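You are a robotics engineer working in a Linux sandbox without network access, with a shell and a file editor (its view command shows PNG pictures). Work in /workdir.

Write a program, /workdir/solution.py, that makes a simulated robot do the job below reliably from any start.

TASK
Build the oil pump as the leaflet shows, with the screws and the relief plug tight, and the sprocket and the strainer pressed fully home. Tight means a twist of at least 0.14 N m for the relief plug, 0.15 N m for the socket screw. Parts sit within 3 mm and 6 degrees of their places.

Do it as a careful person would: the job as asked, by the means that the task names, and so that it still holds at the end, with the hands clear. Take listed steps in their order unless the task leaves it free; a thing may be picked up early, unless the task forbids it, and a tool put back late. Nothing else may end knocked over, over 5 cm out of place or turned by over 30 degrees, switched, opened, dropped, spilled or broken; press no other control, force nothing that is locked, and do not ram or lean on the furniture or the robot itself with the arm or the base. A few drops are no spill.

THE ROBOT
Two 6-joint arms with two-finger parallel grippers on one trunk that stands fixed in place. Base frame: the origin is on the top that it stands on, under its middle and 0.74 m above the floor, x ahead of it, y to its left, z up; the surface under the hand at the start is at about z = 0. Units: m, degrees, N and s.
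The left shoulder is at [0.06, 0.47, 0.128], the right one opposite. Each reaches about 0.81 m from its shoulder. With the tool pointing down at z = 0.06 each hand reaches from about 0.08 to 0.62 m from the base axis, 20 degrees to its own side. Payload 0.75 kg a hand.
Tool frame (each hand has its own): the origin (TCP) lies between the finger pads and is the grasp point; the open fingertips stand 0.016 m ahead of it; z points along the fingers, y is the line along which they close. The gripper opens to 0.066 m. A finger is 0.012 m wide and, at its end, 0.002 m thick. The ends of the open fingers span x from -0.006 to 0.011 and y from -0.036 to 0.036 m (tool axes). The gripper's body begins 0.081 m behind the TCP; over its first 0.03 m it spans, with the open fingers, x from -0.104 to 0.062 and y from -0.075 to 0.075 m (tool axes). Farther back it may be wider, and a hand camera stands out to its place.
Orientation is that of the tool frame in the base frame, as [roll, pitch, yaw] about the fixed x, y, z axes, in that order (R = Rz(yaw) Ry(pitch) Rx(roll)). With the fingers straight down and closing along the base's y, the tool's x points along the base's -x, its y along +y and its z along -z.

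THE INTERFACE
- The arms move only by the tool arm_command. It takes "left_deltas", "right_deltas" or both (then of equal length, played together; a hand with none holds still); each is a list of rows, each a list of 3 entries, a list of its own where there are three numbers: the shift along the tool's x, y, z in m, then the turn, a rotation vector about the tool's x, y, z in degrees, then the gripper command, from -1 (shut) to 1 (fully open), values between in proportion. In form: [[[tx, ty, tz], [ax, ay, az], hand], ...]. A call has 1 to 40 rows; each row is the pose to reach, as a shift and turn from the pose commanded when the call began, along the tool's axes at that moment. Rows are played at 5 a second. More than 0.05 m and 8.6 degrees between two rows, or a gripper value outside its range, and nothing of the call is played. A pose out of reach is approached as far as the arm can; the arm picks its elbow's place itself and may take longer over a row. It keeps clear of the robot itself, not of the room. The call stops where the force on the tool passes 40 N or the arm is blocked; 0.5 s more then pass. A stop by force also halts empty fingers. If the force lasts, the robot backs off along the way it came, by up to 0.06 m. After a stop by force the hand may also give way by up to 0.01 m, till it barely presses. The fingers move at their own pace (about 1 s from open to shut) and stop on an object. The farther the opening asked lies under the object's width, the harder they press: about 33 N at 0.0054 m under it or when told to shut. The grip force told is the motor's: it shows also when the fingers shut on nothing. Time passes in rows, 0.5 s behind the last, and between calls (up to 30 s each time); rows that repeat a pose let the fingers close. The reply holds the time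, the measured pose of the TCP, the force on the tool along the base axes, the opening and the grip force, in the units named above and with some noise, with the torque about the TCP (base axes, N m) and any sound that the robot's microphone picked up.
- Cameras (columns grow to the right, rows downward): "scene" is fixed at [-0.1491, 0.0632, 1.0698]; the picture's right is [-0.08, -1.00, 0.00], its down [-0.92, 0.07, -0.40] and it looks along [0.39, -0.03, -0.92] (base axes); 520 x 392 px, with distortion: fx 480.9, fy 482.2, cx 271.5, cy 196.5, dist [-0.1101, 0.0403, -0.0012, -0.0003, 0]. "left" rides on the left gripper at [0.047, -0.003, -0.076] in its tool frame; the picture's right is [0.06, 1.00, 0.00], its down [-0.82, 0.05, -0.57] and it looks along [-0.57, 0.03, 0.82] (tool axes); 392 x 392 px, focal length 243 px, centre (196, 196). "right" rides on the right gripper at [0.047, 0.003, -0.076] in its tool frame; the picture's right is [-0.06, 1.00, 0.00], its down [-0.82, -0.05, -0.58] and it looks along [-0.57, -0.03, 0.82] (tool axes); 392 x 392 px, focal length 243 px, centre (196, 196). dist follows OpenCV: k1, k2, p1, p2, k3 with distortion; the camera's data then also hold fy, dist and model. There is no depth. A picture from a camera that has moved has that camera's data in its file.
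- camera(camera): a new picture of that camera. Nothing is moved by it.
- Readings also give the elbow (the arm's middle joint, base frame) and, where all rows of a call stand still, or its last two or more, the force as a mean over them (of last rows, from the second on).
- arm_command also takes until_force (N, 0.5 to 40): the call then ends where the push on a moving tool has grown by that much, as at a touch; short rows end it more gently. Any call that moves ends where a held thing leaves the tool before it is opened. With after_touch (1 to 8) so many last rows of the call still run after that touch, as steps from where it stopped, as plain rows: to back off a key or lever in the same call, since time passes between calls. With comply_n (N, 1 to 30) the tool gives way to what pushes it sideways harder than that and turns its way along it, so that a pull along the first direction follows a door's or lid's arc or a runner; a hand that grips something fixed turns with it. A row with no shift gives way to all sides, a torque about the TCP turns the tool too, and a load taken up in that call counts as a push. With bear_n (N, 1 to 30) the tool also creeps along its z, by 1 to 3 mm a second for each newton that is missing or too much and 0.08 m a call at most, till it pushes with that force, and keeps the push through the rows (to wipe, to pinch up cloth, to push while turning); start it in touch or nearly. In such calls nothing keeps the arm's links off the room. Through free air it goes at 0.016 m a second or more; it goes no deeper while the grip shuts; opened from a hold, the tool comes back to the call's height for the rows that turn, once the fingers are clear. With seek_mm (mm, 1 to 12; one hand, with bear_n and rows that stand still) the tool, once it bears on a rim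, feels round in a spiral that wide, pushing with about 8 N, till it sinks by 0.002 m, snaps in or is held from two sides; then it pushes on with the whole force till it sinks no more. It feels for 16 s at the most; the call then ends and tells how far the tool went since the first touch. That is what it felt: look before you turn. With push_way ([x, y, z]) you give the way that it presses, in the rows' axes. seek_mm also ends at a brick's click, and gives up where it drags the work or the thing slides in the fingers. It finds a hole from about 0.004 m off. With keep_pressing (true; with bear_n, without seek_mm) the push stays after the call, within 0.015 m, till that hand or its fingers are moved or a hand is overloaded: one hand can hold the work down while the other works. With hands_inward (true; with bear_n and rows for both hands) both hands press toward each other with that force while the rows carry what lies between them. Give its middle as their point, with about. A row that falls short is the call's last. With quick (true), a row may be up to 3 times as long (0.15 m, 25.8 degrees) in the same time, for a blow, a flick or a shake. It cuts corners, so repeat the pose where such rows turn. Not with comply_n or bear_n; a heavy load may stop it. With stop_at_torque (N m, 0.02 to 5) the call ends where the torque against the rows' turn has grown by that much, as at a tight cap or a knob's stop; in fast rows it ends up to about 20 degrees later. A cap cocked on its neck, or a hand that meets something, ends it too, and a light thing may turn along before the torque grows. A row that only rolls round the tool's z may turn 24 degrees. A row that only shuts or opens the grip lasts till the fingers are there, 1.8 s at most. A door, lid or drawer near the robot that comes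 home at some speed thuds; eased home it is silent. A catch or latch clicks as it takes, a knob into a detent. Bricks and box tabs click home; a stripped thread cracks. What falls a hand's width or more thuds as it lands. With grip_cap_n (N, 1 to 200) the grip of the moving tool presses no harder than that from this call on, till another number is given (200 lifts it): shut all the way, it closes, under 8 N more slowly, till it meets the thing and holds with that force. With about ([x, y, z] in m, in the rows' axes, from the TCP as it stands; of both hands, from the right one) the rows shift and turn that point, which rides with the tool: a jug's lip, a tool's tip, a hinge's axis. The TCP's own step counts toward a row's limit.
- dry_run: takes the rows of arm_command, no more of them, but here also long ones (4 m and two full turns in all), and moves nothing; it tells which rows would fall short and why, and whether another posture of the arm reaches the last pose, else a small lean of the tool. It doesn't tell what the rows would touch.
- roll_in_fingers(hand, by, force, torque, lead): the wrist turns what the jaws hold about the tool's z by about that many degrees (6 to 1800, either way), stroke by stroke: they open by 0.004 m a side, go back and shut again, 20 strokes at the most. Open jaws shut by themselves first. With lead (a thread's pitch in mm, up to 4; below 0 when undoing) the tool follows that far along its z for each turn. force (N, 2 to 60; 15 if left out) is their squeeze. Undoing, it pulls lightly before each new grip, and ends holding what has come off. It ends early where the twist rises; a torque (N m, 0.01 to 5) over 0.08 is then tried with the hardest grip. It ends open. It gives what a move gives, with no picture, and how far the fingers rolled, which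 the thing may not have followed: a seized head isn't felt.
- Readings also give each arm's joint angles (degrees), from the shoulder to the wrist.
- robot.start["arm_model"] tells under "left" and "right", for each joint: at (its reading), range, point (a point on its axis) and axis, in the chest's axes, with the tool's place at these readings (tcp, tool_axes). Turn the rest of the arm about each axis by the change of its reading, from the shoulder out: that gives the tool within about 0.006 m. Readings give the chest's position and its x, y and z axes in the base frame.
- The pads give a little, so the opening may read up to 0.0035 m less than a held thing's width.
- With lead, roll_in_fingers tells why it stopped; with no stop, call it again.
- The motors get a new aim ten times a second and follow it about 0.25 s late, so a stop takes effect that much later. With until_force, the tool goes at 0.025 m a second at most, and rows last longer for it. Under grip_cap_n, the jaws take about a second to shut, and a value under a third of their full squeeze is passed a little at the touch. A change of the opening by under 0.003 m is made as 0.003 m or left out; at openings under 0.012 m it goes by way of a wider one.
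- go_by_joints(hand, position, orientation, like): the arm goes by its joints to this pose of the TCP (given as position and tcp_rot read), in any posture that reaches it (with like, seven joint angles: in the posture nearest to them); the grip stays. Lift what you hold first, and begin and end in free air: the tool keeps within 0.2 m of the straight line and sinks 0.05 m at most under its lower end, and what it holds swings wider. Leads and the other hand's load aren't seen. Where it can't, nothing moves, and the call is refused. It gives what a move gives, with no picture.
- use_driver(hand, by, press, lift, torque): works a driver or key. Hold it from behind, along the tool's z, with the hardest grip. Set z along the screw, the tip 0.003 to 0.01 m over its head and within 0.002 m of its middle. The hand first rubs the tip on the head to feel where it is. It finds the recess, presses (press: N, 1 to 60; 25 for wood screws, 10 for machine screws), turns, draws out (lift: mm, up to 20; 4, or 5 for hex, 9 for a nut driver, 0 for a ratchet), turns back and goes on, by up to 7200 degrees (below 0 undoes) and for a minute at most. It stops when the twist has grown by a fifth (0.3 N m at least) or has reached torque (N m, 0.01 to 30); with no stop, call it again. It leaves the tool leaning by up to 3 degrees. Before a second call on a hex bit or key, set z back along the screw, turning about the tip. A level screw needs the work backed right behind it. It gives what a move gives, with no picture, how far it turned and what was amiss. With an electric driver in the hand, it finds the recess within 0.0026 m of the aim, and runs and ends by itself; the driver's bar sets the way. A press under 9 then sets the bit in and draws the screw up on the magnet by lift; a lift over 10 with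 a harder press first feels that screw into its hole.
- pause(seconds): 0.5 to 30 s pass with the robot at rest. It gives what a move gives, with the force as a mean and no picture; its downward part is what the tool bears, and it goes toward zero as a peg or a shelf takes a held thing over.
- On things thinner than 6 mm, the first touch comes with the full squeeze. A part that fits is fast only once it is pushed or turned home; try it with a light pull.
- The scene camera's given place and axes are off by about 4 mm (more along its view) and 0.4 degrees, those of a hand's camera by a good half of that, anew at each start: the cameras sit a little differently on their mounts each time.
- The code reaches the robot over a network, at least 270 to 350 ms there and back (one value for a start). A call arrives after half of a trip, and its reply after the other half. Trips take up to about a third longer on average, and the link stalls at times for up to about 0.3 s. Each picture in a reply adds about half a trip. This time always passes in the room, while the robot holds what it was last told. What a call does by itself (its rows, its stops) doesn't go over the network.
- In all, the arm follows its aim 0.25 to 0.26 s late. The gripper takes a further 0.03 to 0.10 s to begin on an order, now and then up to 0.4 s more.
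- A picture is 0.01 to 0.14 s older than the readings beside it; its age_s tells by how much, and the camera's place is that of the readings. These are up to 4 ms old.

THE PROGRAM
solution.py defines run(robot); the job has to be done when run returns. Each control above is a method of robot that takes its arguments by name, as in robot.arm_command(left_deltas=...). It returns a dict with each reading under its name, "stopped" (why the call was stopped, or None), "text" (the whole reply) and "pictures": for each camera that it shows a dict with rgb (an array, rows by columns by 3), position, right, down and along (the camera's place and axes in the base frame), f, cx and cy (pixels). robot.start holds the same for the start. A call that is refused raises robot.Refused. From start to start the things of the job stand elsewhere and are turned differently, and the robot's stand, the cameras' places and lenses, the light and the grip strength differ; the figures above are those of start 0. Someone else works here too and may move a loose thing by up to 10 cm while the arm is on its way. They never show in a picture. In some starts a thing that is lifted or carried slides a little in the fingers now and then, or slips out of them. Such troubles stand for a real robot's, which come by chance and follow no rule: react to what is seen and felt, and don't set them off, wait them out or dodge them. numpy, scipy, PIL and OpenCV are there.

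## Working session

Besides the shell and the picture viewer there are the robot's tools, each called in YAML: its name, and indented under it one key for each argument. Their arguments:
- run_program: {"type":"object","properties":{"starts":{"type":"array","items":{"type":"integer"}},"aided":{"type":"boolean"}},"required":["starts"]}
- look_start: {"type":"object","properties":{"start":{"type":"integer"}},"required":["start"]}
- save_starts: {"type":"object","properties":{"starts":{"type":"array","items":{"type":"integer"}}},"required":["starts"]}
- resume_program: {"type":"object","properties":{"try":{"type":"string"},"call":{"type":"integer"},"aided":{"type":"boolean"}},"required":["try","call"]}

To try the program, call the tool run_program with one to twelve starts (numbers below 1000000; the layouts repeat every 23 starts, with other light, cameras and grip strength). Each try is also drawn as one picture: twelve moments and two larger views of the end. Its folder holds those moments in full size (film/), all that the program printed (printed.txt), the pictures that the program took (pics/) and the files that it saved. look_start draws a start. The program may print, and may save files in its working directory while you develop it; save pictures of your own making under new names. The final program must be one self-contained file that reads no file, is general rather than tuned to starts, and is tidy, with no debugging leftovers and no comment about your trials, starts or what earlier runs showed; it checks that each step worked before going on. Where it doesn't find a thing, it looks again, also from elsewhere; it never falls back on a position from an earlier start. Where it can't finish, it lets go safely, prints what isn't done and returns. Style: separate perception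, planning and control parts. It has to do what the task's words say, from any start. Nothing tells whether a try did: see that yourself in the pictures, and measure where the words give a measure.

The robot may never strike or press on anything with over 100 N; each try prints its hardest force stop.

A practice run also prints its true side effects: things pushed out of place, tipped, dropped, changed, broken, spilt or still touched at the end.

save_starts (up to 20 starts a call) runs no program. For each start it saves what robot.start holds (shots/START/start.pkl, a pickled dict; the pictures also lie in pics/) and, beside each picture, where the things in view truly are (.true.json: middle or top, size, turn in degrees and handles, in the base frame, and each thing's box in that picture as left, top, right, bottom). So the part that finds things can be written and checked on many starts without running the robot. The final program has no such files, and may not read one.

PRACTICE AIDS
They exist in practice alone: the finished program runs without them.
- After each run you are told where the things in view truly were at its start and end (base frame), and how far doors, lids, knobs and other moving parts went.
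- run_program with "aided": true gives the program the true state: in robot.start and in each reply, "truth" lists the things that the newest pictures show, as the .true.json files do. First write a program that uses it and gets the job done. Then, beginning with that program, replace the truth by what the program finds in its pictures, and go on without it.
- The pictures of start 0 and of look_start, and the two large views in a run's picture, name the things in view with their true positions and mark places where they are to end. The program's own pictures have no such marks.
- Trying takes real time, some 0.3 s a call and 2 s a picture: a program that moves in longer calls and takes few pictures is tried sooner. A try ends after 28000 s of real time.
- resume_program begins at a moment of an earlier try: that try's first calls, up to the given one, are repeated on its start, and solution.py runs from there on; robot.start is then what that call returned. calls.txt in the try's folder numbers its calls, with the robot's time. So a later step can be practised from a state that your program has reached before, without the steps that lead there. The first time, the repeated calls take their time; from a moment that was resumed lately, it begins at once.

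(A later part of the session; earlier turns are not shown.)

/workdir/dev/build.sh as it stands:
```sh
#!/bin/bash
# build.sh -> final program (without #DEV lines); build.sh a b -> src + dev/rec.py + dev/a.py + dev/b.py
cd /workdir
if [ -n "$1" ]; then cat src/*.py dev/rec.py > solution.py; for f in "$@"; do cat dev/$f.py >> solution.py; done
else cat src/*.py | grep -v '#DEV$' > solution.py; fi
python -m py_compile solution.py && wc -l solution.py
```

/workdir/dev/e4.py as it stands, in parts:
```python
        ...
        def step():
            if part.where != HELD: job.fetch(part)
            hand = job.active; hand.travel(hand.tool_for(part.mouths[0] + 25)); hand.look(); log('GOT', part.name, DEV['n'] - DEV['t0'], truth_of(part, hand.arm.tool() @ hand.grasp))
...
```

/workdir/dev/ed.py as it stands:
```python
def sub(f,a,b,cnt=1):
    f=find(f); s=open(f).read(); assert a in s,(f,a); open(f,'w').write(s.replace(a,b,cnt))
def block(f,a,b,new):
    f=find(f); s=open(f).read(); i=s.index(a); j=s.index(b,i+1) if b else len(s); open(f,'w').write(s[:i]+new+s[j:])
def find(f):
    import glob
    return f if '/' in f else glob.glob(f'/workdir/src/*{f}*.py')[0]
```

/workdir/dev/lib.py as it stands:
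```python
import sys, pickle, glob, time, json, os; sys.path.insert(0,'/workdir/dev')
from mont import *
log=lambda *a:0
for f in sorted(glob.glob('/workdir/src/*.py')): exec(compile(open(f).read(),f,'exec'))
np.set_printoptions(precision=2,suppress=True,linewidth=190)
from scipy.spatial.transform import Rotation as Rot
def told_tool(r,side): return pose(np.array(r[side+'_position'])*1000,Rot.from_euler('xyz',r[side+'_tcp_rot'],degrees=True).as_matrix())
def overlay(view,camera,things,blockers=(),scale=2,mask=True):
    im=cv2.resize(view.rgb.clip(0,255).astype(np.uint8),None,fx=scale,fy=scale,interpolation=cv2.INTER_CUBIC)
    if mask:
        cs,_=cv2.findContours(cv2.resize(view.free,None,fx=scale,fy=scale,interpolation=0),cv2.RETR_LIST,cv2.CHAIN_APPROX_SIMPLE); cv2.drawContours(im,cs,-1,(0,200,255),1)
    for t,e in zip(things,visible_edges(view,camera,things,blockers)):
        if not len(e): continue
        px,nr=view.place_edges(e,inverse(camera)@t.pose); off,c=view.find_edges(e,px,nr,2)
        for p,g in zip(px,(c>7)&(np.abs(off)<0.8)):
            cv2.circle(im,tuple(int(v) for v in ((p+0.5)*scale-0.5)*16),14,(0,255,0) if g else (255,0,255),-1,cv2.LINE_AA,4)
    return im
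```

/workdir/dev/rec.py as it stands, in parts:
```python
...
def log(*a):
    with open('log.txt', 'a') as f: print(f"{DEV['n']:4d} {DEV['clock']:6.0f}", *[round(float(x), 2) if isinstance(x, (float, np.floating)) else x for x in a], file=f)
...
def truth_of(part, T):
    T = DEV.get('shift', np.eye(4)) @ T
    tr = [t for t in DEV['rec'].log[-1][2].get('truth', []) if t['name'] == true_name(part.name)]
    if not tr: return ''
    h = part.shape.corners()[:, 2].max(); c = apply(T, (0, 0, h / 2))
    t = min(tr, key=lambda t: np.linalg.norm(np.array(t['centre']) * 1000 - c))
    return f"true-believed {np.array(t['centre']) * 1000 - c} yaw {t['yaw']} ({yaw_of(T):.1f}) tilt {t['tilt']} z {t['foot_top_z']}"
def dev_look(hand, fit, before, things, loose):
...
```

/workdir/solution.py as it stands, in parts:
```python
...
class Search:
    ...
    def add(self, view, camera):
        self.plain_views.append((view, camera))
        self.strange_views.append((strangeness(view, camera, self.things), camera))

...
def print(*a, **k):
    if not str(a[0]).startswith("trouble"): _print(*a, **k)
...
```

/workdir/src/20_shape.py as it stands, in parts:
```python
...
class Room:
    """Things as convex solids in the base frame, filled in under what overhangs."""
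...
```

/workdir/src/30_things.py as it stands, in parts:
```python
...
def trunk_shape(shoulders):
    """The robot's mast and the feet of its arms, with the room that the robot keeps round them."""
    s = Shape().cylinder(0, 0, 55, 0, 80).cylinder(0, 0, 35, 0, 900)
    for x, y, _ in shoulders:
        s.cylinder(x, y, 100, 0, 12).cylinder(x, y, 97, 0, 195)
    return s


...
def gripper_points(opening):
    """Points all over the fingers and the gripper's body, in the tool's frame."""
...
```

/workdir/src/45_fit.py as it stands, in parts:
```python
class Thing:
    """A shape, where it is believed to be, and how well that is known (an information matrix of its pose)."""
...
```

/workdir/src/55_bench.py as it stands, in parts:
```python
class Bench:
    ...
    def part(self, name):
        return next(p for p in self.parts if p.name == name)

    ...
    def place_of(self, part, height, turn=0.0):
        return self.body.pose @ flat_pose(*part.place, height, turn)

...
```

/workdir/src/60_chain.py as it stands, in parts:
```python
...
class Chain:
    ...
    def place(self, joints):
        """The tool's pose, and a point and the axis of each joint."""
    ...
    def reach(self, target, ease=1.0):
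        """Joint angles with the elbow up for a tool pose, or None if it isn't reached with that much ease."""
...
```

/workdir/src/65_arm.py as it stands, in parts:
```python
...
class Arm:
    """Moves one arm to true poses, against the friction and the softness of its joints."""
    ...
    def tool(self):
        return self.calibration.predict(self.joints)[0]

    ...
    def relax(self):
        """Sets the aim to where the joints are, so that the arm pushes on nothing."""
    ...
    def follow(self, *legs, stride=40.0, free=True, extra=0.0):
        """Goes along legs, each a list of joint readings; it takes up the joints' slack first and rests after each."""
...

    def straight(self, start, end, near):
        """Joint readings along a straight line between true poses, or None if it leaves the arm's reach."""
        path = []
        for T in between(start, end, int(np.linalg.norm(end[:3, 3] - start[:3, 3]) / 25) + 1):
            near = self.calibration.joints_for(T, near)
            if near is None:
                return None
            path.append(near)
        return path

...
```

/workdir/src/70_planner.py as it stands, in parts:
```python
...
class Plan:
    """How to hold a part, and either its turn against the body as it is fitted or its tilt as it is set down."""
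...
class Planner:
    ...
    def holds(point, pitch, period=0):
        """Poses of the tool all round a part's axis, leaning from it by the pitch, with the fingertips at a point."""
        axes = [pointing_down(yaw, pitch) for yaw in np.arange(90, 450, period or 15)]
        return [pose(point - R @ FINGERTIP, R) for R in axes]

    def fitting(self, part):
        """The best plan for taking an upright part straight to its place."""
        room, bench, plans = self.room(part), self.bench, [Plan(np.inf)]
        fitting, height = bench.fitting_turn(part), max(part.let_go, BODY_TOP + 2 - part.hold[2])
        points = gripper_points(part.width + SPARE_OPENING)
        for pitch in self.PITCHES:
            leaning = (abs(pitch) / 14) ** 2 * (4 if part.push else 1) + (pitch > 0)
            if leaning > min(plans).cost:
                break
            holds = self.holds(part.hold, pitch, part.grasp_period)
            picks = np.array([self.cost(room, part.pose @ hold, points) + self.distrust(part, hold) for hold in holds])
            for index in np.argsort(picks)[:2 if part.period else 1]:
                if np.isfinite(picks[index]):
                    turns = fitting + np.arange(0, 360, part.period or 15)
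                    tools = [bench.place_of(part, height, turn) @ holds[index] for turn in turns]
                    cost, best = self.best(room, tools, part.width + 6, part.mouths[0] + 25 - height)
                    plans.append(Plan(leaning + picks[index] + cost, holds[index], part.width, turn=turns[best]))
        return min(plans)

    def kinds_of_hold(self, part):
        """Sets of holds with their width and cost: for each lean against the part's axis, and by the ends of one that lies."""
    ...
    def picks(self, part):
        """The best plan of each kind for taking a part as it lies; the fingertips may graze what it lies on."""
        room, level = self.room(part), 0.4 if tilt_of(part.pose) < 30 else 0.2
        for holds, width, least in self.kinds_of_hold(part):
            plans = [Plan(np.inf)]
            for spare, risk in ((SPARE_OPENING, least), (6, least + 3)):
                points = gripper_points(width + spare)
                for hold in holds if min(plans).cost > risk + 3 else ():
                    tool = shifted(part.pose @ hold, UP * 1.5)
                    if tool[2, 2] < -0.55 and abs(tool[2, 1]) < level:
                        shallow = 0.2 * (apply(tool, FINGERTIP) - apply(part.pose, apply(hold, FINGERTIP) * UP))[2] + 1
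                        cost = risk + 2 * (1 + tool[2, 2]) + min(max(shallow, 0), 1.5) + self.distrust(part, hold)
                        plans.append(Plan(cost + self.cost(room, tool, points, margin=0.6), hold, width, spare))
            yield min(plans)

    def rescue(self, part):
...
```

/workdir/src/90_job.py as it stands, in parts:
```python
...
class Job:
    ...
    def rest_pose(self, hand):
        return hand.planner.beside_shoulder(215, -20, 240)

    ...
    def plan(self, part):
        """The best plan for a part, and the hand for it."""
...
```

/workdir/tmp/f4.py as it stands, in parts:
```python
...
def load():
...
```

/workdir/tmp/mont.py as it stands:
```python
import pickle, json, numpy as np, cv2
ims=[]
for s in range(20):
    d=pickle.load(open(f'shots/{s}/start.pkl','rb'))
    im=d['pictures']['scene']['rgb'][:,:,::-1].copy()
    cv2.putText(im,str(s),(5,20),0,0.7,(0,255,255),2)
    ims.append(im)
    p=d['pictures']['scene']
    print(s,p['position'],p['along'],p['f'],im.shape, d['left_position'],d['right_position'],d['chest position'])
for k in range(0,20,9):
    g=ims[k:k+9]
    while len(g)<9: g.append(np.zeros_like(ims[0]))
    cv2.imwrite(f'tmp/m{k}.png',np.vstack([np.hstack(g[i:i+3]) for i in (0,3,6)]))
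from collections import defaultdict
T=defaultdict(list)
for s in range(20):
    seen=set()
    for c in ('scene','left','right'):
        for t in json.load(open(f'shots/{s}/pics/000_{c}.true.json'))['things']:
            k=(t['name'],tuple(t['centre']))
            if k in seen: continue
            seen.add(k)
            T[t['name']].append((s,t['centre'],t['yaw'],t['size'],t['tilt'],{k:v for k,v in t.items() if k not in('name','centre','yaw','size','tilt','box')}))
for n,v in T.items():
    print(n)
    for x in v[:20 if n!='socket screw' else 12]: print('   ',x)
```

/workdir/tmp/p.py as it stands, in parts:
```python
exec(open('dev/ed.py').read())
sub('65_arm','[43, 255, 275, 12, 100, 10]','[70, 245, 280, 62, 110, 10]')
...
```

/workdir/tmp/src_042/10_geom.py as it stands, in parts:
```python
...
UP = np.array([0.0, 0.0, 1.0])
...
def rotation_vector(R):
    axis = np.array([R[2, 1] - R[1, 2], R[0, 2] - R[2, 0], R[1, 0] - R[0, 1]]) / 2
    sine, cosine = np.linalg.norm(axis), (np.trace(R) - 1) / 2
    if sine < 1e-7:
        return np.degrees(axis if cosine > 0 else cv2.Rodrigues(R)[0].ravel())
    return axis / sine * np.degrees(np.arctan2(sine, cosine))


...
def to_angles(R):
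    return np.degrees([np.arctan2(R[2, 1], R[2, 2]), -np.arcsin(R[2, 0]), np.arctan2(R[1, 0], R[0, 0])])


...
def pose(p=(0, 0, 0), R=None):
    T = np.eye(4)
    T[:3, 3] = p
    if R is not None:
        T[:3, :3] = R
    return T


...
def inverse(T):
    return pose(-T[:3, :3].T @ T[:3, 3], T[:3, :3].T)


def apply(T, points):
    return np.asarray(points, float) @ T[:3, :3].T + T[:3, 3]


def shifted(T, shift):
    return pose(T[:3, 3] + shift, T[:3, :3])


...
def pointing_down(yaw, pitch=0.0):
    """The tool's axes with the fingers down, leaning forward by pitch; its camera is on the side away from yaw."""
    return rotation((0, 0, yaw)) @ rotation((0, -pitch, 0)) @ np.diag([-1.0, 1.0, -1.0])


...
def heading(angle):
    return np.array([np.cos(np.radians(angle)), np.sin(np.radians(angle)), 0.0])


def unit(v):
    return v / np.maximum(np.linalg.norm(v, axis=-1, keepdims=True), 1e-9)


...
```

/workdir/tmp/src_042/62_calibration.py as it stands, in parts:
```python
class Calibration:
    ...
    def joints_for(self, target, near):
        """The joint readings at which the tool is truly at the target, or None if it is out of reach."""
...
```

```bash
cd /workdir && sed -n '/^def experiment/,$p' runs/038*/solution.py | tail -30; python - <<'E'
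import pickle,glob
d=pickle.load(open(glob.glob('/workdir/runs/038*/dry.pkl')[0],'rb'))
print(len(d), str(d[0])[:900])
r=pickle.load(open(glob.glob('/workdir/runs/038*/rec.pkl')[0],'rb'))
seen=set()
for n,k,x in r[1]:
    if n=='dry_run':
        import re
        t=re.sub(r'[-\d.]+','#',x['text'])[:90]
        if t not in seen: seen.add(t); print(list(x.keys()), x['text'][:500]); print()
E
```

```text
def experiment(robot):
    job = Job(robot); out = []
    for hand in job.hands: hand.arm.relax()
    for hand in job.hands: hand.arm.follow([hand.arm.chain.reach(job.rest_pose(hand))])
    def ask(hand, tag, poses):
        arm = hand.arm; back = inverse(arm.chain.place(arm.aim)[0]); rows = []
        for T in poses:
            S = back @ T; rows.append([(S[:3, 3] / 1000).tolist(), rotation_vector(S[:3, :3]).tolist(), 0.5])
        try: t = robot.dry_run(**{hand.side + '_deltas': rows})['text']
        except robot.Refused as e: t = 'REFUSED ' + str(e)
        out.append((tag, poses, t))
    L, R = job.hands
    sh = L.arm.chain.points[1] * (1, 1, 0)
    for bearing in (-80, -20):
        for z in (22, 60, 130):
            for rel in range(-150, 151, 30):
                ask(L, ('own', bearing, z, rel), [pose(sh + r * heading(bearing) + UP * z, pointing_down(bearing + rel)) for r in range(260, 49, -10)])
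    for bearing in (-90, -45):
        for z in (22, 130):
            for rel in range(-150, 151, 30):
                ask(R, ('mast', bearing, z, rel), [pose(r * heading(bearing) + UP * z, pointing_down(90 + rel)) for r in range(240, 29, -10)])
    pickle.dump(out, open('dry.pkl', 'wb'))
110 (('own', -80, 22, -150), [array([[  0.64278761,  -0.76604444,   0.        , 105.23652138],
       [ -0.76604444,  -0.64278761,   0.        , 214.02594662],
       [  0.        ,   0.        ,  -1.        ,  22.        ],
       [  0.        ,   0.        ,   0.        ,   1.        ]]), array([[  0.64278761,  -0.76604444,   0.        , 103.5000396 ],
       [ -0.76604444,  -0.64278761,   0.        , 223.87402415],
       [  0.        ,   0.        ,  -1.        ,  22.        ],
       [  0.        ,   0.        ,   0.        ,   1.        ]]), array([[  0.64278761,  -0.76604444,   0.        , 101.76355783],
       [ -0.76604444,  -0.64278761,   0.        , 233.72210168],
       [  0.        ,   0.        ,  -1.        ,  22.        ],
       [  0.        ,   0.        ,   0.        ,   1.        ]]), array([[  0.64278761,  -0.76604444,   0.        , 100.02707605],
       [ -0.76604444,  
['stopped', 'text', 'left hand would fall short', 'truth'] left hand would fall short: row 1, 2, 3, 4, 5, 6, 7, 8, 9, 10, 11, 12, 13, 14, 15, 16, 17, 18, 19, 20, 21, 22 (row 1: joint 6 at its end (1 is at the shoulder); short by 0.058 m and 27.0 degrees; no clear posture reaches the last pose from here)

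['stopped', 'text', 'left hand would fall short', 'truth'] left hand would fall short: row 11, 12, 13, 14, 15, 16, 17, 18, 19, 20, 21, 22 (row 11: the arm would meet the robot's body; short by 0.005 m and 0.0 degrees; no clear posture reaches the last pose from here)

['stopped', 'text', 'left hand would fall short', 'truth'] left hand would fall short: row 12, 13, 14, 15, 16, 17, 18, 19, 20, 21, 22 (row 12: the arm would meet the robot's body; short by 0.011 m and 0.0 degrees; no clear posture reaches the last pose from here)

['stopped', 'text', 'left hand would fall short', 'truth'] left hand would fall short: row 14, 15, 16, 17, 18, 19, 20, 21, 22 (row 14: the arm would meet the robot's body; short by 0.004 m and 0.0 degrees; no clear posture reaches the last pose from here)

['stopped', 'text', 'left hand would fall short', 'truth'] left hand would fall short: row 13, 14, 15, 16, 17, 18, 19, 20, 21, 22 (row 13: the arm would meet the robot's body; short by 0.008 m and 0.0 degrees; no clear posture reaches the last pose from here)

['stopped', 'text', 'left hand would fall short', 'truth'] left hand would fall short: row 15, 16, 17, 18, 19, 20, 21, 22 (row 15: the arm would meet the robot's body; short by 0.004 m and 0.0 degrees; no clear posture reaches the last pose from here)

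['stopped', 'text', 'left hand would fall short', 'truth'] left hand would fall short: row 19, 20, 21, 22 (row 19: the arm would meet the robot's body; short by 0.008 m and 0.0 degrees; no clear posture reaches the last pose from here)

['stopped', 'text', 'left hand would fall short', 'truth'] left hand would fall short: row 20, 21, 22 (row 20: the arm would meet the robot's body; short by 0.013 m and 0.0 degrees; no clear posture reaches the last pose from here)

['stopped', 'text', 'left hand would fall short', 'truth'] left hand would fall short: row 22 (row 22: the arm would meet the robot's body; short by 0.01 m and 0.0 degrees; no clear posture reaches the last pose from here)

['stopped', 'text', 'left hand would fall short', 'truth'] left hand would fall short: row 18, 19, 20, 21, 22 (row 18: the arm would meet the robot's body; short by 0.004 m and 0.0 degrees; no clear posture reaches the last pose from here)

['stopped', 'text', 'left hand would fall short', 'truth'] left hand would fall short: row 10, 11, 12, 13, 14, 15, 16, 17, 18, 19, 20, 21, 22 (row 10: the arm would meet the robot's body; short by 0.009 m and 0.0 degrees; no clear posture reaches the last pose from here)

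['stopped', 'text', 'left hand would fall short', 'truth'] left hand would fall short: row 21, 22 (row 21: the arm would meet the robot's body; short by 0.012 m and 0.0 degrees; no clear posture reaches the last pose from here)

['stopped', 'text', 'right hand would fall short', 'truth'] right hand would fall short: row 18, 19, 20, 21, 22 (row 18: the arm would meet the robot's body; short by 0.011 m and 0.0 degrees; no clear posture reaches the last pose from here)

['stopped', 'text', 'right hand would fall short', 'truth'] right hand would fall short: row 15, 16, 17, 18, 19, 20, 21, 22 (row 15: the arm would meet the robot's body; short by 0.007 m and 0.0 degrees; no clear posture reaches the last pose from here)

['stopped', 'text', 'right hand would fall short', 'truth'] right hand would fall short: row 12, 13, 14, 15, 16, 17, 18, 19, 20, 21, 22 (row 12: the arm would meet the robot's body; short by 0.004 m and 0.0 degrees; no clear posture reaches the last pose from here)

['stopped', 'text', 'right hand would fall short', 'truth'] right hand would fall short: row 14, 15, 16, 17, 18, 19, 20, 21, 22 (row 14: the arm would meet the robot's body; short by 0.006 m and 0.0 degrees; no clear posture reaches the last pose from here)

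['stopped', 'text', 'right hand would fall short', 'truth'] right hand would fall short: row 1, 2, 3, 4, 5, 6, 7, 8, 9, 10, 11, 12, 13, 14, 15, 16, 17, 18, 19, 20, 21, 22 (row 1: joint 6 at its end (1 is at the shoulder); short by 0.125 m and 56.0 degrees; no clear posture reaches the last pose from here)

['stopped', 'text', 'right hand would fall short', 'truth'] right hand would fall short: row 19, 20, 21, 22 (row 19: the arm would meet the robot's body; short by 0.012 m and 0.0 degrees; no clear posture reaches the last pose from here; it does with the tool turned by [4.0, 14.0, 0.0] degrees about the base axes)

['stopped', 'text', 'right hand would fall short', 'truth'] right hand would fall short: row 20, 21, 22 (row 20: the arm would meet the robot's body; short by 0.01 m and 0.0 degrees; no clear posture reaches the last pose from here)

['stopped', 'text', 'right hand would fall short', 'truth'] right hand would fall short: row 17, 18, 19, 20, 21, 22 (row 17: the arm would meet the robot's body; short by 0.008 m and 0.0 degrees; no clear posture reaches the last pose from here)

['stopped', 'text', 'right hand would fall short', 'truth'] right hand would fall short: row 21, 22 (row 21: the arm would meet the robot's body; short by 0.01 m and 0.0 degrees; no clear posture reaches the last pose from here; it does with the tool turned by [15.0, 0.0, 0.0] degrees about the base axes)

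['stopped', 'text', 'right hand would fall short', 'truth'] right hand would fall short: row 13, 14, 15, 16, 17, 18, 19, 20, 21, 22 (row 13: the arm would meet the robot's body; short by 0.005 m and 0.0 degrees; no clear posture reaches the last pose from here; it does with the tool turned by [-8.0, 13.0, 0.0] degrees about the base axes)

['stopped', 'text', 'right hand would fall short', 'truth'] right hand would fall short: row 16, 17, 18, 19, 20, 21, 22 (row 16: the arm would meet the robot's body; short by 0.006 m and 0.0 degrees; no clear posture reaches the last pose from here)

['stopped', 'text', 'right hand would fall short', 'truth'] right hand would fall short: row 22 (row 22: the arm would meet the robot's body; short by 0.004 m and 0.0 degrees; no clear posture reaches the last pose from here; it does with the tool turned by [4.0, 14.0, 0.0] degrees about the base axes)

['stopped', 'text', 'every row is in reach', 'truth'] every row is in reach
```

```bash
cd /workdir && cat > dev/e5.py <<'E'
def experiment(robot):
    job = Job(robot); out = []; rng = np.random.default_rng(1)
    for hand in job.hands: hand.arm.relax()
    for hand in job.hands: hand.arm.follow([hand.arm.chain.reach(job.rest_pose(hand))])
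    for k in range(900):
        hand = job.hands[k % 3 == 2]; arm = hand.arm; sh = arm.chain.points[1] * (1, 1, 0); mast = k % 9 >= 7
        bearing = rng.uniform(-110, 40) * np.sign(sh[1]); z = rng.choice([18, 30, 45, 70, 110, 160]); pitch = rng.choice([0, 0, -14, 14, -24, 24, -33, 33, -45, 45]); rel = rng.uniform(-180, 180)
        if mast: bearing = rng.uniform(-10, 100) * np.sign(sh[1]); sh = sh * 0
        poses = [pose(sh + r * heading(bearing) + UP * z, pointing_down(bearing + rel, pitch)) for r in range(280, 39, -10)]
        q = arm.chain.reach(poses[0])
        if q is None: continue
        lead = [arm.chain.place(a)[0] for a in np.linspace(arm.aim, q, 6)[1:-1]]
        back = inverse(arm.chain.place(arm.aim)[0]); rows = []
        for T in lead + poses:
            S = back @ T; rows.append([(S[:3, 3] / 1000).tolist(), rotation_vector(S[:3, :3]).tolist(), float(k % 2) - 0.0 if k % 4 else -1.0])
        try: t = robot.dry_run(**{hand.side + '_deltas': rows})['text']
        except robot.Refused as e: t = 'REFUSED ' + str(e)
        out.append((hand.side, mast, bearing, z, pitch, rel, rows[0][2], poses, t))
    pickle.dump(out, open('dry.pkl', 'wb'))
E
dev/build.sh e5; grep -n -A8 "^def pointing_down" src/10_geom.py
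```

```text
2522 solution.py
80:def pointing_down(yaw, pitch=0.0):
81-    """The tool's axes with the fingers down, leaning forward by pitch; its camera is on the side away from yaw."""
82-    return rotation((0, 0, yaw)) @ rotation((0, -pitch, 0)) @ np.diag([-1.0, 1.0, -1.0])
83-
84-
85-def yaw_of(T):
86-    return np.degrees(np.arctan2(T[1, 0] - T[0, 1], T[0, 0] + T[1, 1]))
87-
88-
```

run_program:
  starts: [11]
  aided: true

```text
start 11: the program ran to its end; ended at 288 s after 804 calls; force stops 0; side effects: none; picture: runs/044_start11/film.png
truly, at the start (base frame, m): idler pin middle [0.25, 0.245, 0.023], turned -90.0 degrees; drive gear middle [0.25, 0.299, 0.05], turned -90.0 degrees; idler gear middle [0.081, 0.341, 0.012], turned -53.0 degrees; relief piston middle [0.225, -0.154, 0.015], turned -90.0 degrees; relief spring middle [0.225, -0.19, 0.015], turned -90.0 degrees; pump cover middle [0.367, 0.373, 0.014], turned -126.0 degrees; shaft seal middle [0.103, -0.206, 0.005], turned -120.0 degrees; relief plug middle [0.175, -0.228, 0.019], turned -90.0 degrees; chain sprocket middle [0.245, -0.343, 0.009], turned -104.0 degrees; oil strainer middle [0.16, 0.3, 0.044], turned -90.0 degrees; socket screw middle [0.157, -0.19, 0.018], turned -90.0 degrees; socket screw middle [0.157, -0.154, 0.018], turned -90.0 degrees; socket screw middle [0.191, -0.19, 0.018], turned -90.0 degrees; socket screw middle [0.191, -0.154, 0.018], turned -90.0 degrees; hex key middle [0.257, -0.228, 0.07], turned -90.0 degrees
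truly, at the end (base frame, m): idler pin middle [0.25, 0.245, 0.023], turned -90.0 degrees; drive gear middle [0.25, 0.299, 0.05], turned -90.0 degrees; idler gear middle [0.081, 0.341, 0.012], turned -53.0 degrees; relief piston middle [0.225, -0.154, 0.015], turned -90.0 degrees; relief spring middle [0.225, -0.19, 0.015], turned -90.0 degrees; pump cover middle [0.367, 0.373, 0.014], turned -126.0 degrees; shaft seal middle [0.103, -0.206, 0.005], turned -120.0 degrees; relief plug middle [0.175, -0.228, 0.019], turned -90.0 degrees; chain sprocket middle [0.245, -0.343, 0.009], turned -104.0 degrees; oil strainer middle [0.16, 0.3, 0.044], turned -90.0 degrees; socket screw middle [0.157, -0.19, 0.018], turned -90.0 degrees; socket screw middle [0.157, -0.154, 0.018], turned -90.0 degrees; socket screw middle [0.191, -0.19, 0.018], turned -90.0 degrees; socket screw middle [0.191, -0.154, 0.018], turned -90.0 degrees; hex key middle [0.257, -0.228, 0.07], turned -90.0 degrees; leaflet middle [0.46, 0.018, 0.133], turned -106.0 degrees
```

```bash
cd /workdir && cat > tmp/d1.py <<'E'
exec(open('/workdir/dev/lib.py').read())
import re
d=pickle.load(open('runs/044_start11/dry.pkl','rb')); st=pickle.load(open('runs/044_start11/rec.pkl','rb'))[0]
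class R: start=st
arms={s:Arm(R,s) for s in ('left','right')}
B=[]; other={}
for side,mast,bearing,z,pitch,rel,g,poses,t in d:
    m=re.search(r"\(row (\d+): ([^;]*); short by ([\d.]+) m and ([\d.]+)",t)
    if not m: other['free',mast]=other.get(('free',mast),0)+1; continue
    k=int(m[1])-5
    if 'robot' not in m[2] or k<1: other[m[2][:25],k<1]=other.get((m[2][:25],k<1),0)+1; continue
    r=280-10*k+float(m[3])*1000
    sh=poses[0][:3,3]-280*heading(bearing)
    B.append((side,mast,bearing,z,pitch,rel,g,r,pose(sh+r*heading(bearing),poses[0][:3,:3])))
if __name__=='__main__':
    print(len(B),other)
    own=[b for b in B if not b[1]]
    for lo in range(-180,180,30):
        row=[]
        for zs in ((18,30),(45,70),(110,160)):
            row.append(' '.join(f"{np.median(v):4.0f}" if (v:=[b[7] for b in own if b[3] in zs and b[4] in ps and lo<=b[5]<lo+30]) else '   -' for ps in ((-45,-33),(-24,-14),(0,),(14,24),(33,45))))
        print(f"{lo:5d}", ' | '.join(row))
    # gap of my model at the boundary
    room=Room([Thing('r',trunk_shape([a.chain.points[1] for a in arms.values()]),np.eye(4))])
    for mast in (0,1):
        g=[]
        for b in B:
            if b[1]==mast:
                P=gripper_points(33*(b[6]+1)); W=apply(b[8],P)
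                if not mast: sh=arms[b[0]].chain.points[1]; g.append((np.hypot(*(W[:,:2]-sh[:2]).T)[W[:,2]<195].min()))
                else: g.append(np.hypot(*W[:,:2].T).min())
        print(mast,np.percentile(g,[0,5,25,50,75,95,100]).round())
E
python tmp/d1.py
```

```text
682 {('joint 1 at its end (1 is ', False): 1, ('free', False): 14, ('joint 6 at its end (1 is ', True): 79, ('free', True): 12, ('joint 6 at its end (1 is ', False): 7, ('the arm would meet the ro', True): 3, ("the arm can't take that p", False): 1, ("the arm can't take that p", True): 1}
 -180    -  252  156    -    - |  268  184  144    -    - |    -  121   77    -   45
 -150  220  219  168  160  150 |  209  174  165  152  151 |    -    -   68   96   95
 -120  192  184  176  174  166 |  184  168  164  162  156 |  129   78   58  107  106
  -90  173  176  174  181  195 |  162  158  180  173  182 |   72   84  104   94    -
  -60  151  159  170  191  213 |  154  144  159  187  194 |   96   52   95   90  134
  -30  122  132  144  186  204 |  139  135  128  149  199 |   46   86   68   90  116
    0  125  126  140  192  194 |  129  124  136  157  160 |   89   86   82   88  157
   30  152  165  171  190  211 |  150  150  161  180  182 |    -   54   52   92  130
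   60  166  172  174  187  185 |  164  170  164    -  172 |   89   64  103   86  110
   90  206  183  178  171  166 |  176  174  164    -  154 |  122   78   79   62   70
  120  214  195  175  160  149 |  204  188    -  155  142 |  160   75   75   92   76
  150    -  190    -    -  128 |  192    -    -    -  135 |  136   74   79    -   88
0 [  0.  18.  47.  88. 104. 118. 133.]
1 [ 1.  2.  6. 20. 31. 49. 77.]
```

```bash
cd /workdir && cat > tmp/d2.py <<'E'
__name__='x'
exec(open('/workdir/tmp/d1.py').read())
from scipy.optimize import least_squares
own=[b for b in B if not b[1] and b[7]>115]
D=[]
for b in own:
    P=gripper_points(33*(b[6]+1)); W=apply(b[8],P)-arms[b[0]].chain.points[1]*(1,1,0); W[:,1]*=1 if b[0]=='left' else -1; D.append((P,W))
def cyl(W,x,y,R,H):
    a=np.hypot(W[:,0]-x,W[:,1]-y)-R; c=W[:,2]-H
    return np.hypot(a.clip(0),c.clip(0))+np.minimum(np.maximum(a,c),0)
def box(W,x,y,X,Y,H):
    q=np.c_[np.abs(W[:,0]-x)-X,np.abs(W[:,1]-y)-Y,W[:,2]-H]
    return np.linalg.norm(q.clip(0),axis=1)+np.minimum(q.max(1),0)
models={'cyl':(lambda p,P,W:cyl(W,*p[:4])-p[4],[0,0,80,170,20]),
 'box':(lambda p,P,W:box(W,*p[:5])-p[5],[0,0,70,70,170,20]),
 '2cyl':(lambda p,P,W:np.minimum(cyl(W,0,0,p[0],p[1]),cyl(W,0,0,p[2],p[3]))-p[4],[100,30,70,170,20]),
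 'cyl+gm':(lambda p,P,W:cyl(W,0,0,p[0],p[1])-p[2]-p[3]*(P[:,2]<-80)-p[4]*(P[:,0]<-59)-p[5]*(P[:,0]>37),[80,170,20,0,0,0])}
for n,(f,p0) in models.items():
    res=lambda p:np.array([f(p,P,W).min() for P,W in D])
    s=least_squares(res,p0,loss='soft_l1',f_scale=4,diff_step=None,x_scale=10); r=res(s.x)
    print(n,s.x.round(),np.percentile(r,[0,2,10,25,50,75,90,98,100]).round())
    if n=='cyl':
        w=[(P[k:=f(s.x,P,W).argmin()],W[k]) for P,W in D]
        for name,sel in (('finger',lambda p:p[2]>-80 and abs(p[0])<30),('rail',lambda p:p[2]<=-80 and abs(p[0])<23 and p[2]>-116),('mount',lambda p:p[0]<-59),('cam',lambda p:p[0]>37),('wrist',lambda p:p[2]<=-120 and abs(p[0])<36)):
            k=[i for i,(p,_) in enumerate(w) if sel(p)]
            if k: print('  ',name,len(k),np.percentile(r[k],[5,25,50,75,95]).round())
E
python tmp/d2.py
```

```text
cyl [ -1.   3. 186. 170. -72.] [-15. -12.  -8.  -4.  -0.   5.  13.  22.  47.]
   finger 226 [-7. -3. -0.  6. 19.]
   rail 131 [-10.  -4.   1.   6.  17.]
   mount 21 [-12. -10.  -8.  -2.   2.]
   cam 23 [-14. -10.  -6.   2.   6.]
box [ -31.  -13.  342.  291.  306. -207.] [-19. -16. -11.  -5.  -0.   5.  12.  23.  46.]
2cyl [206. 177. 191. 192. -90.] [-18. -14.  -8.  -4.  -0.   5.  11.  23.  43.]
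cyl+gm [ 225.  208. -111.    1.   -8.  -42.] [-15. -12.  -8.  -4.  -0.   5.  13.  21.  48.]
```

```bash
cd /workdir && cat > tmp/d3.py <<'E'
__name__='x'
exec(open('/workdir/tmp/d1.py').read())
from scipy.optimize import least_squares
own=[b for b in B if not b[1] and b[7]>110]
Ts=np.array([shifted(b[8],-arms[b[0]].chain.points[1]*(1,1,0)) for b in own]); G=np.array([b[6] for b in own]); bear=np.array([b[2]*(1 if b[0]=='left' else -1) for b in own])
def res(p,K):
    z0,z1=p[:2]; S=p[2:].reshape(K,4); S=np.vstack([S,S*(1,-1,1,1)])
    W=np.einsum('nij,kj->nki',Ts[:,:3,:3],S[:,:3])+Ts[:,None,:3,3]
    d=np.sqrt(W[...,0]**2+W[...,1]**2+(W[...,2]-W[...,2].clip(z0,z1))**2)-S[:,3]
    return d.min(1)
rng=np.random.default_rng(0)
for K in (2,3,4,5):
    best=None
    for t in range(25):
        S=np.array([(0,30,0,120),(0,50,-90,140),(-90,0,-120,135),(45,0,-80,130),(0,20,-45,130)])[:K]+rng.normal(0,10,(K,4))
        s=least_squares(res,np.r_[0,rng.uniform(30,100),S.ravel()],args=(K,),loss='soft_l1',f_scale=3)
        if best is None or s.cost<best.cost: best=s
    r=res(best.x,K); print(K,best.x[:2].round(),best.x[2:].reshape(K,4).round().tolist(),np.percentile(r,[0,2,10,25,50,75,90,98,100]).round())
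print([ (g,np.median(r[G==g]).round(1)) for g in (-1,0,1)])
print([(lo,np.median(r[(bear>=lo)&(bear<lo+15)]).round()) for lo in range(-110,40,15)])
E
python tmp/d3.py
```

```text
2 [ 0. 36.] [[3.0, 37.0, -20.0, 138.0], [-6.0, 33.0, -91.0, 166.0]] [-20. -15.  -9.  -5.   0.   4.   8.  24.  55.]
3 [ 0. 37.] [[4.0, 39.0, -14.0, 134.0], [-2.0, 34.0, -76.0, 159.0], [-85.0, -29.0, -178.0, 150.0]] [-21. -15.  -8.  -4.   0.   4.   8.  12.  32.]
4 [72. 37.] [[6.0, 40.0, 4.0, 123.0], [0.0, 35.0, -74.0, 158.0], [55.0, -35.0, -65.0, 37.0], [-997393.0, 1039634.0, 531607.0, 1535499.0]] [-19. -14.  -7.  -4.   0.   4.   7.  13.  31.]
5 [ 0. 38.] [[1.0, 36.0, -5.0, 130.0], [-4.0, 35.0, -78.0, 159.0], [-85.0, 29.0, -177.0, 150.0], [50.0, -1.0, -86.0, 105.0], [18.0, 50.0, -47.0, 132.0]] [-21. -15.  -8.  -4.  -0.   4.   7.  12.  30.]
[(-1, np.float64(0.0)), (0, np.float64(-0.1)), (1, np.float64(-0.2))]
[(-110, np.float64(-0.0)), (-95, np.float64(-0.0)), (-80, np.float64(-5.0)), (-65, np.float64(-1.0)), (-50, np.float64(3.0)), (-35, np.float64(0.0)), (-20, np.float64(1.0)), (-5, np.float64(-0.0)), (10, np.float64(2.0)), (25, np.float64(3.0))]
```

```bash
cd /workdir && python - <<'E'
exec(open('dev/ed.py').read())
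sub('65_','''    def straight(self, start, end, near):''','''    def admits(self, tool):
        """Asks the robot whether it lets the tool come to a true pose, and a little nearer yet to the arm's foot."""
        outward = (tool[:3, 3] - self.chain.points[1]) * (1, 1, 0)
        if np.linalg.norm(outward) > 230:
            return True
        high = self.chain.reach(shifted(tool, 60 * UP + 40 * unit(outward)), ease=0)
        goal = None if high is None else self.calibration.joints_for(shifted(tool, -5 * unit(outward)), high)
        if goal is None:
            return False
        back = inverse(self.chain.place(self.aim)[0])
        steps = [back @ self.chain.place(aim)[0] for aim in (*np.linspace(self.aim, high, 7)[1:], goal)]
        rows = [[(step[:3, 3] / 1000).tolist(), rotation_vector(step[:3, :3]).tolist(), 1] for step in steps]
        log("    dry", to_angles(tool[:3, :3]), self.robot.dry_run(**{self.side + "_deltas": rows})["text"][:110])  #DEV
        return f"{len(rows)} (row" not in self.robot.dry_run(**{self.side + "_deltas": rows})["text"]

    def straight(self, start, end, near):''')
block('70_',"            for index in np.argsort(picks)[:2 if part.period else 1]:","        return min(plans)\n\n    def kinds_of_hold",
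'''            allowed = (k for k in np.argsort(picks) if np.isfinite(picks[k]) and self.arm.admits(part.pose @ holds[k]))
            for index in itertools.islice(allowed, 2 if part.period else 1):
                turns = fitting + np.arange(0, 360, part.period or 15)
                tools = [bench.place_of(part, height, turn) @ holds[index] for turn in turns]
                cost, best = self.best(room, tools, part.width + 6, part.mouths[0] + 25 - height)
                plans.append(Plan(leaning + picks[index] + cost, holds[index], part.width, turn=turns[best]))
''')
sub('70_',"            yield min(plans)\n","""            allowed = (plan for plan in sorted(plans)[:6] if np.isfinite(plan.cost) and self.arm.admits(part.pose @ plan.hold))
            yield from itertools.islice(allowed, 1)
""")
E
awk '$1>=468 && $1<=520' runs/043_start9/log.txt | grep -vE 'route|line_up|look#' | sed -E 's/  +/ /g; s/true-believed/t-b/' | cut -c1-210; echo ...; awk '$1>=520 && $1<=620' runs/043_start9/log.txt | grep -E 'screw|pressed|lowered|dipped|sought' | grep -v look# | sed -E 's/  +/ /g; s/true-believed/t-b/' | cut -c1-190
```

```text
 468 945 gripped screw 4 11.4 moved [-0.15 0.08 0.18 0. -0.07 0.01]
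 474 961 grasp#103 0.68 19 [ 0.44 0.1 0.13 -0.16 0.1 -0.01]
 476 964 grasp#105 0.64 18 [ 0.03 0.06 -0. -0.11 -0.1 -0.01]
 485 980 dipped 60.7 [ 0.81 -0.66 -6.67 -0.5 0.49 1.03] F [1. 5.2 0.9] open 11.4
 486 983 lowered 49.5 [ 0.53 0.52 0.56 0.18 -0.1 -0.01] F [1.1 4.2 0.1] open 11.8
 487 984 pressed 4 49.5 [ 0.41 -0.08 0.27 0.04 -0.05 0.02] F [1.8 1.9 1.1] open 11.8
 491 990 measured screw 4 [(0.19, -0.1), (0.17, 2.8), (0.22, 9.4), (0.2, 12.0)] t-b [-1.17 2.06 -8.87] yaw 108.0 (-179.9) tilt 16 z [0.048, 0.08]
 492 995 stroke ...................................................................
 500 1012 pinched 11.2 [ 0.77 -0.28 0.47 -0.15 -0.04 0.02]
 508 1028 pinched 11.4 [ 0.7 -0.11 0.39 -0.2 -0.09 -0.04]
 516 1044 pinched 10.8 [ 0.59 0.38 0.69 -0.09 -0.15 -0.06]
 518 1048 CHECKPOINT 17 fit the screw 4 call 518
 518 1048 stroke ...................................................................
...
 586 1194 TWIST screw 1 0.29
 586 1194 CHECKPOINT 18 tighten the screw 1 call 586
```

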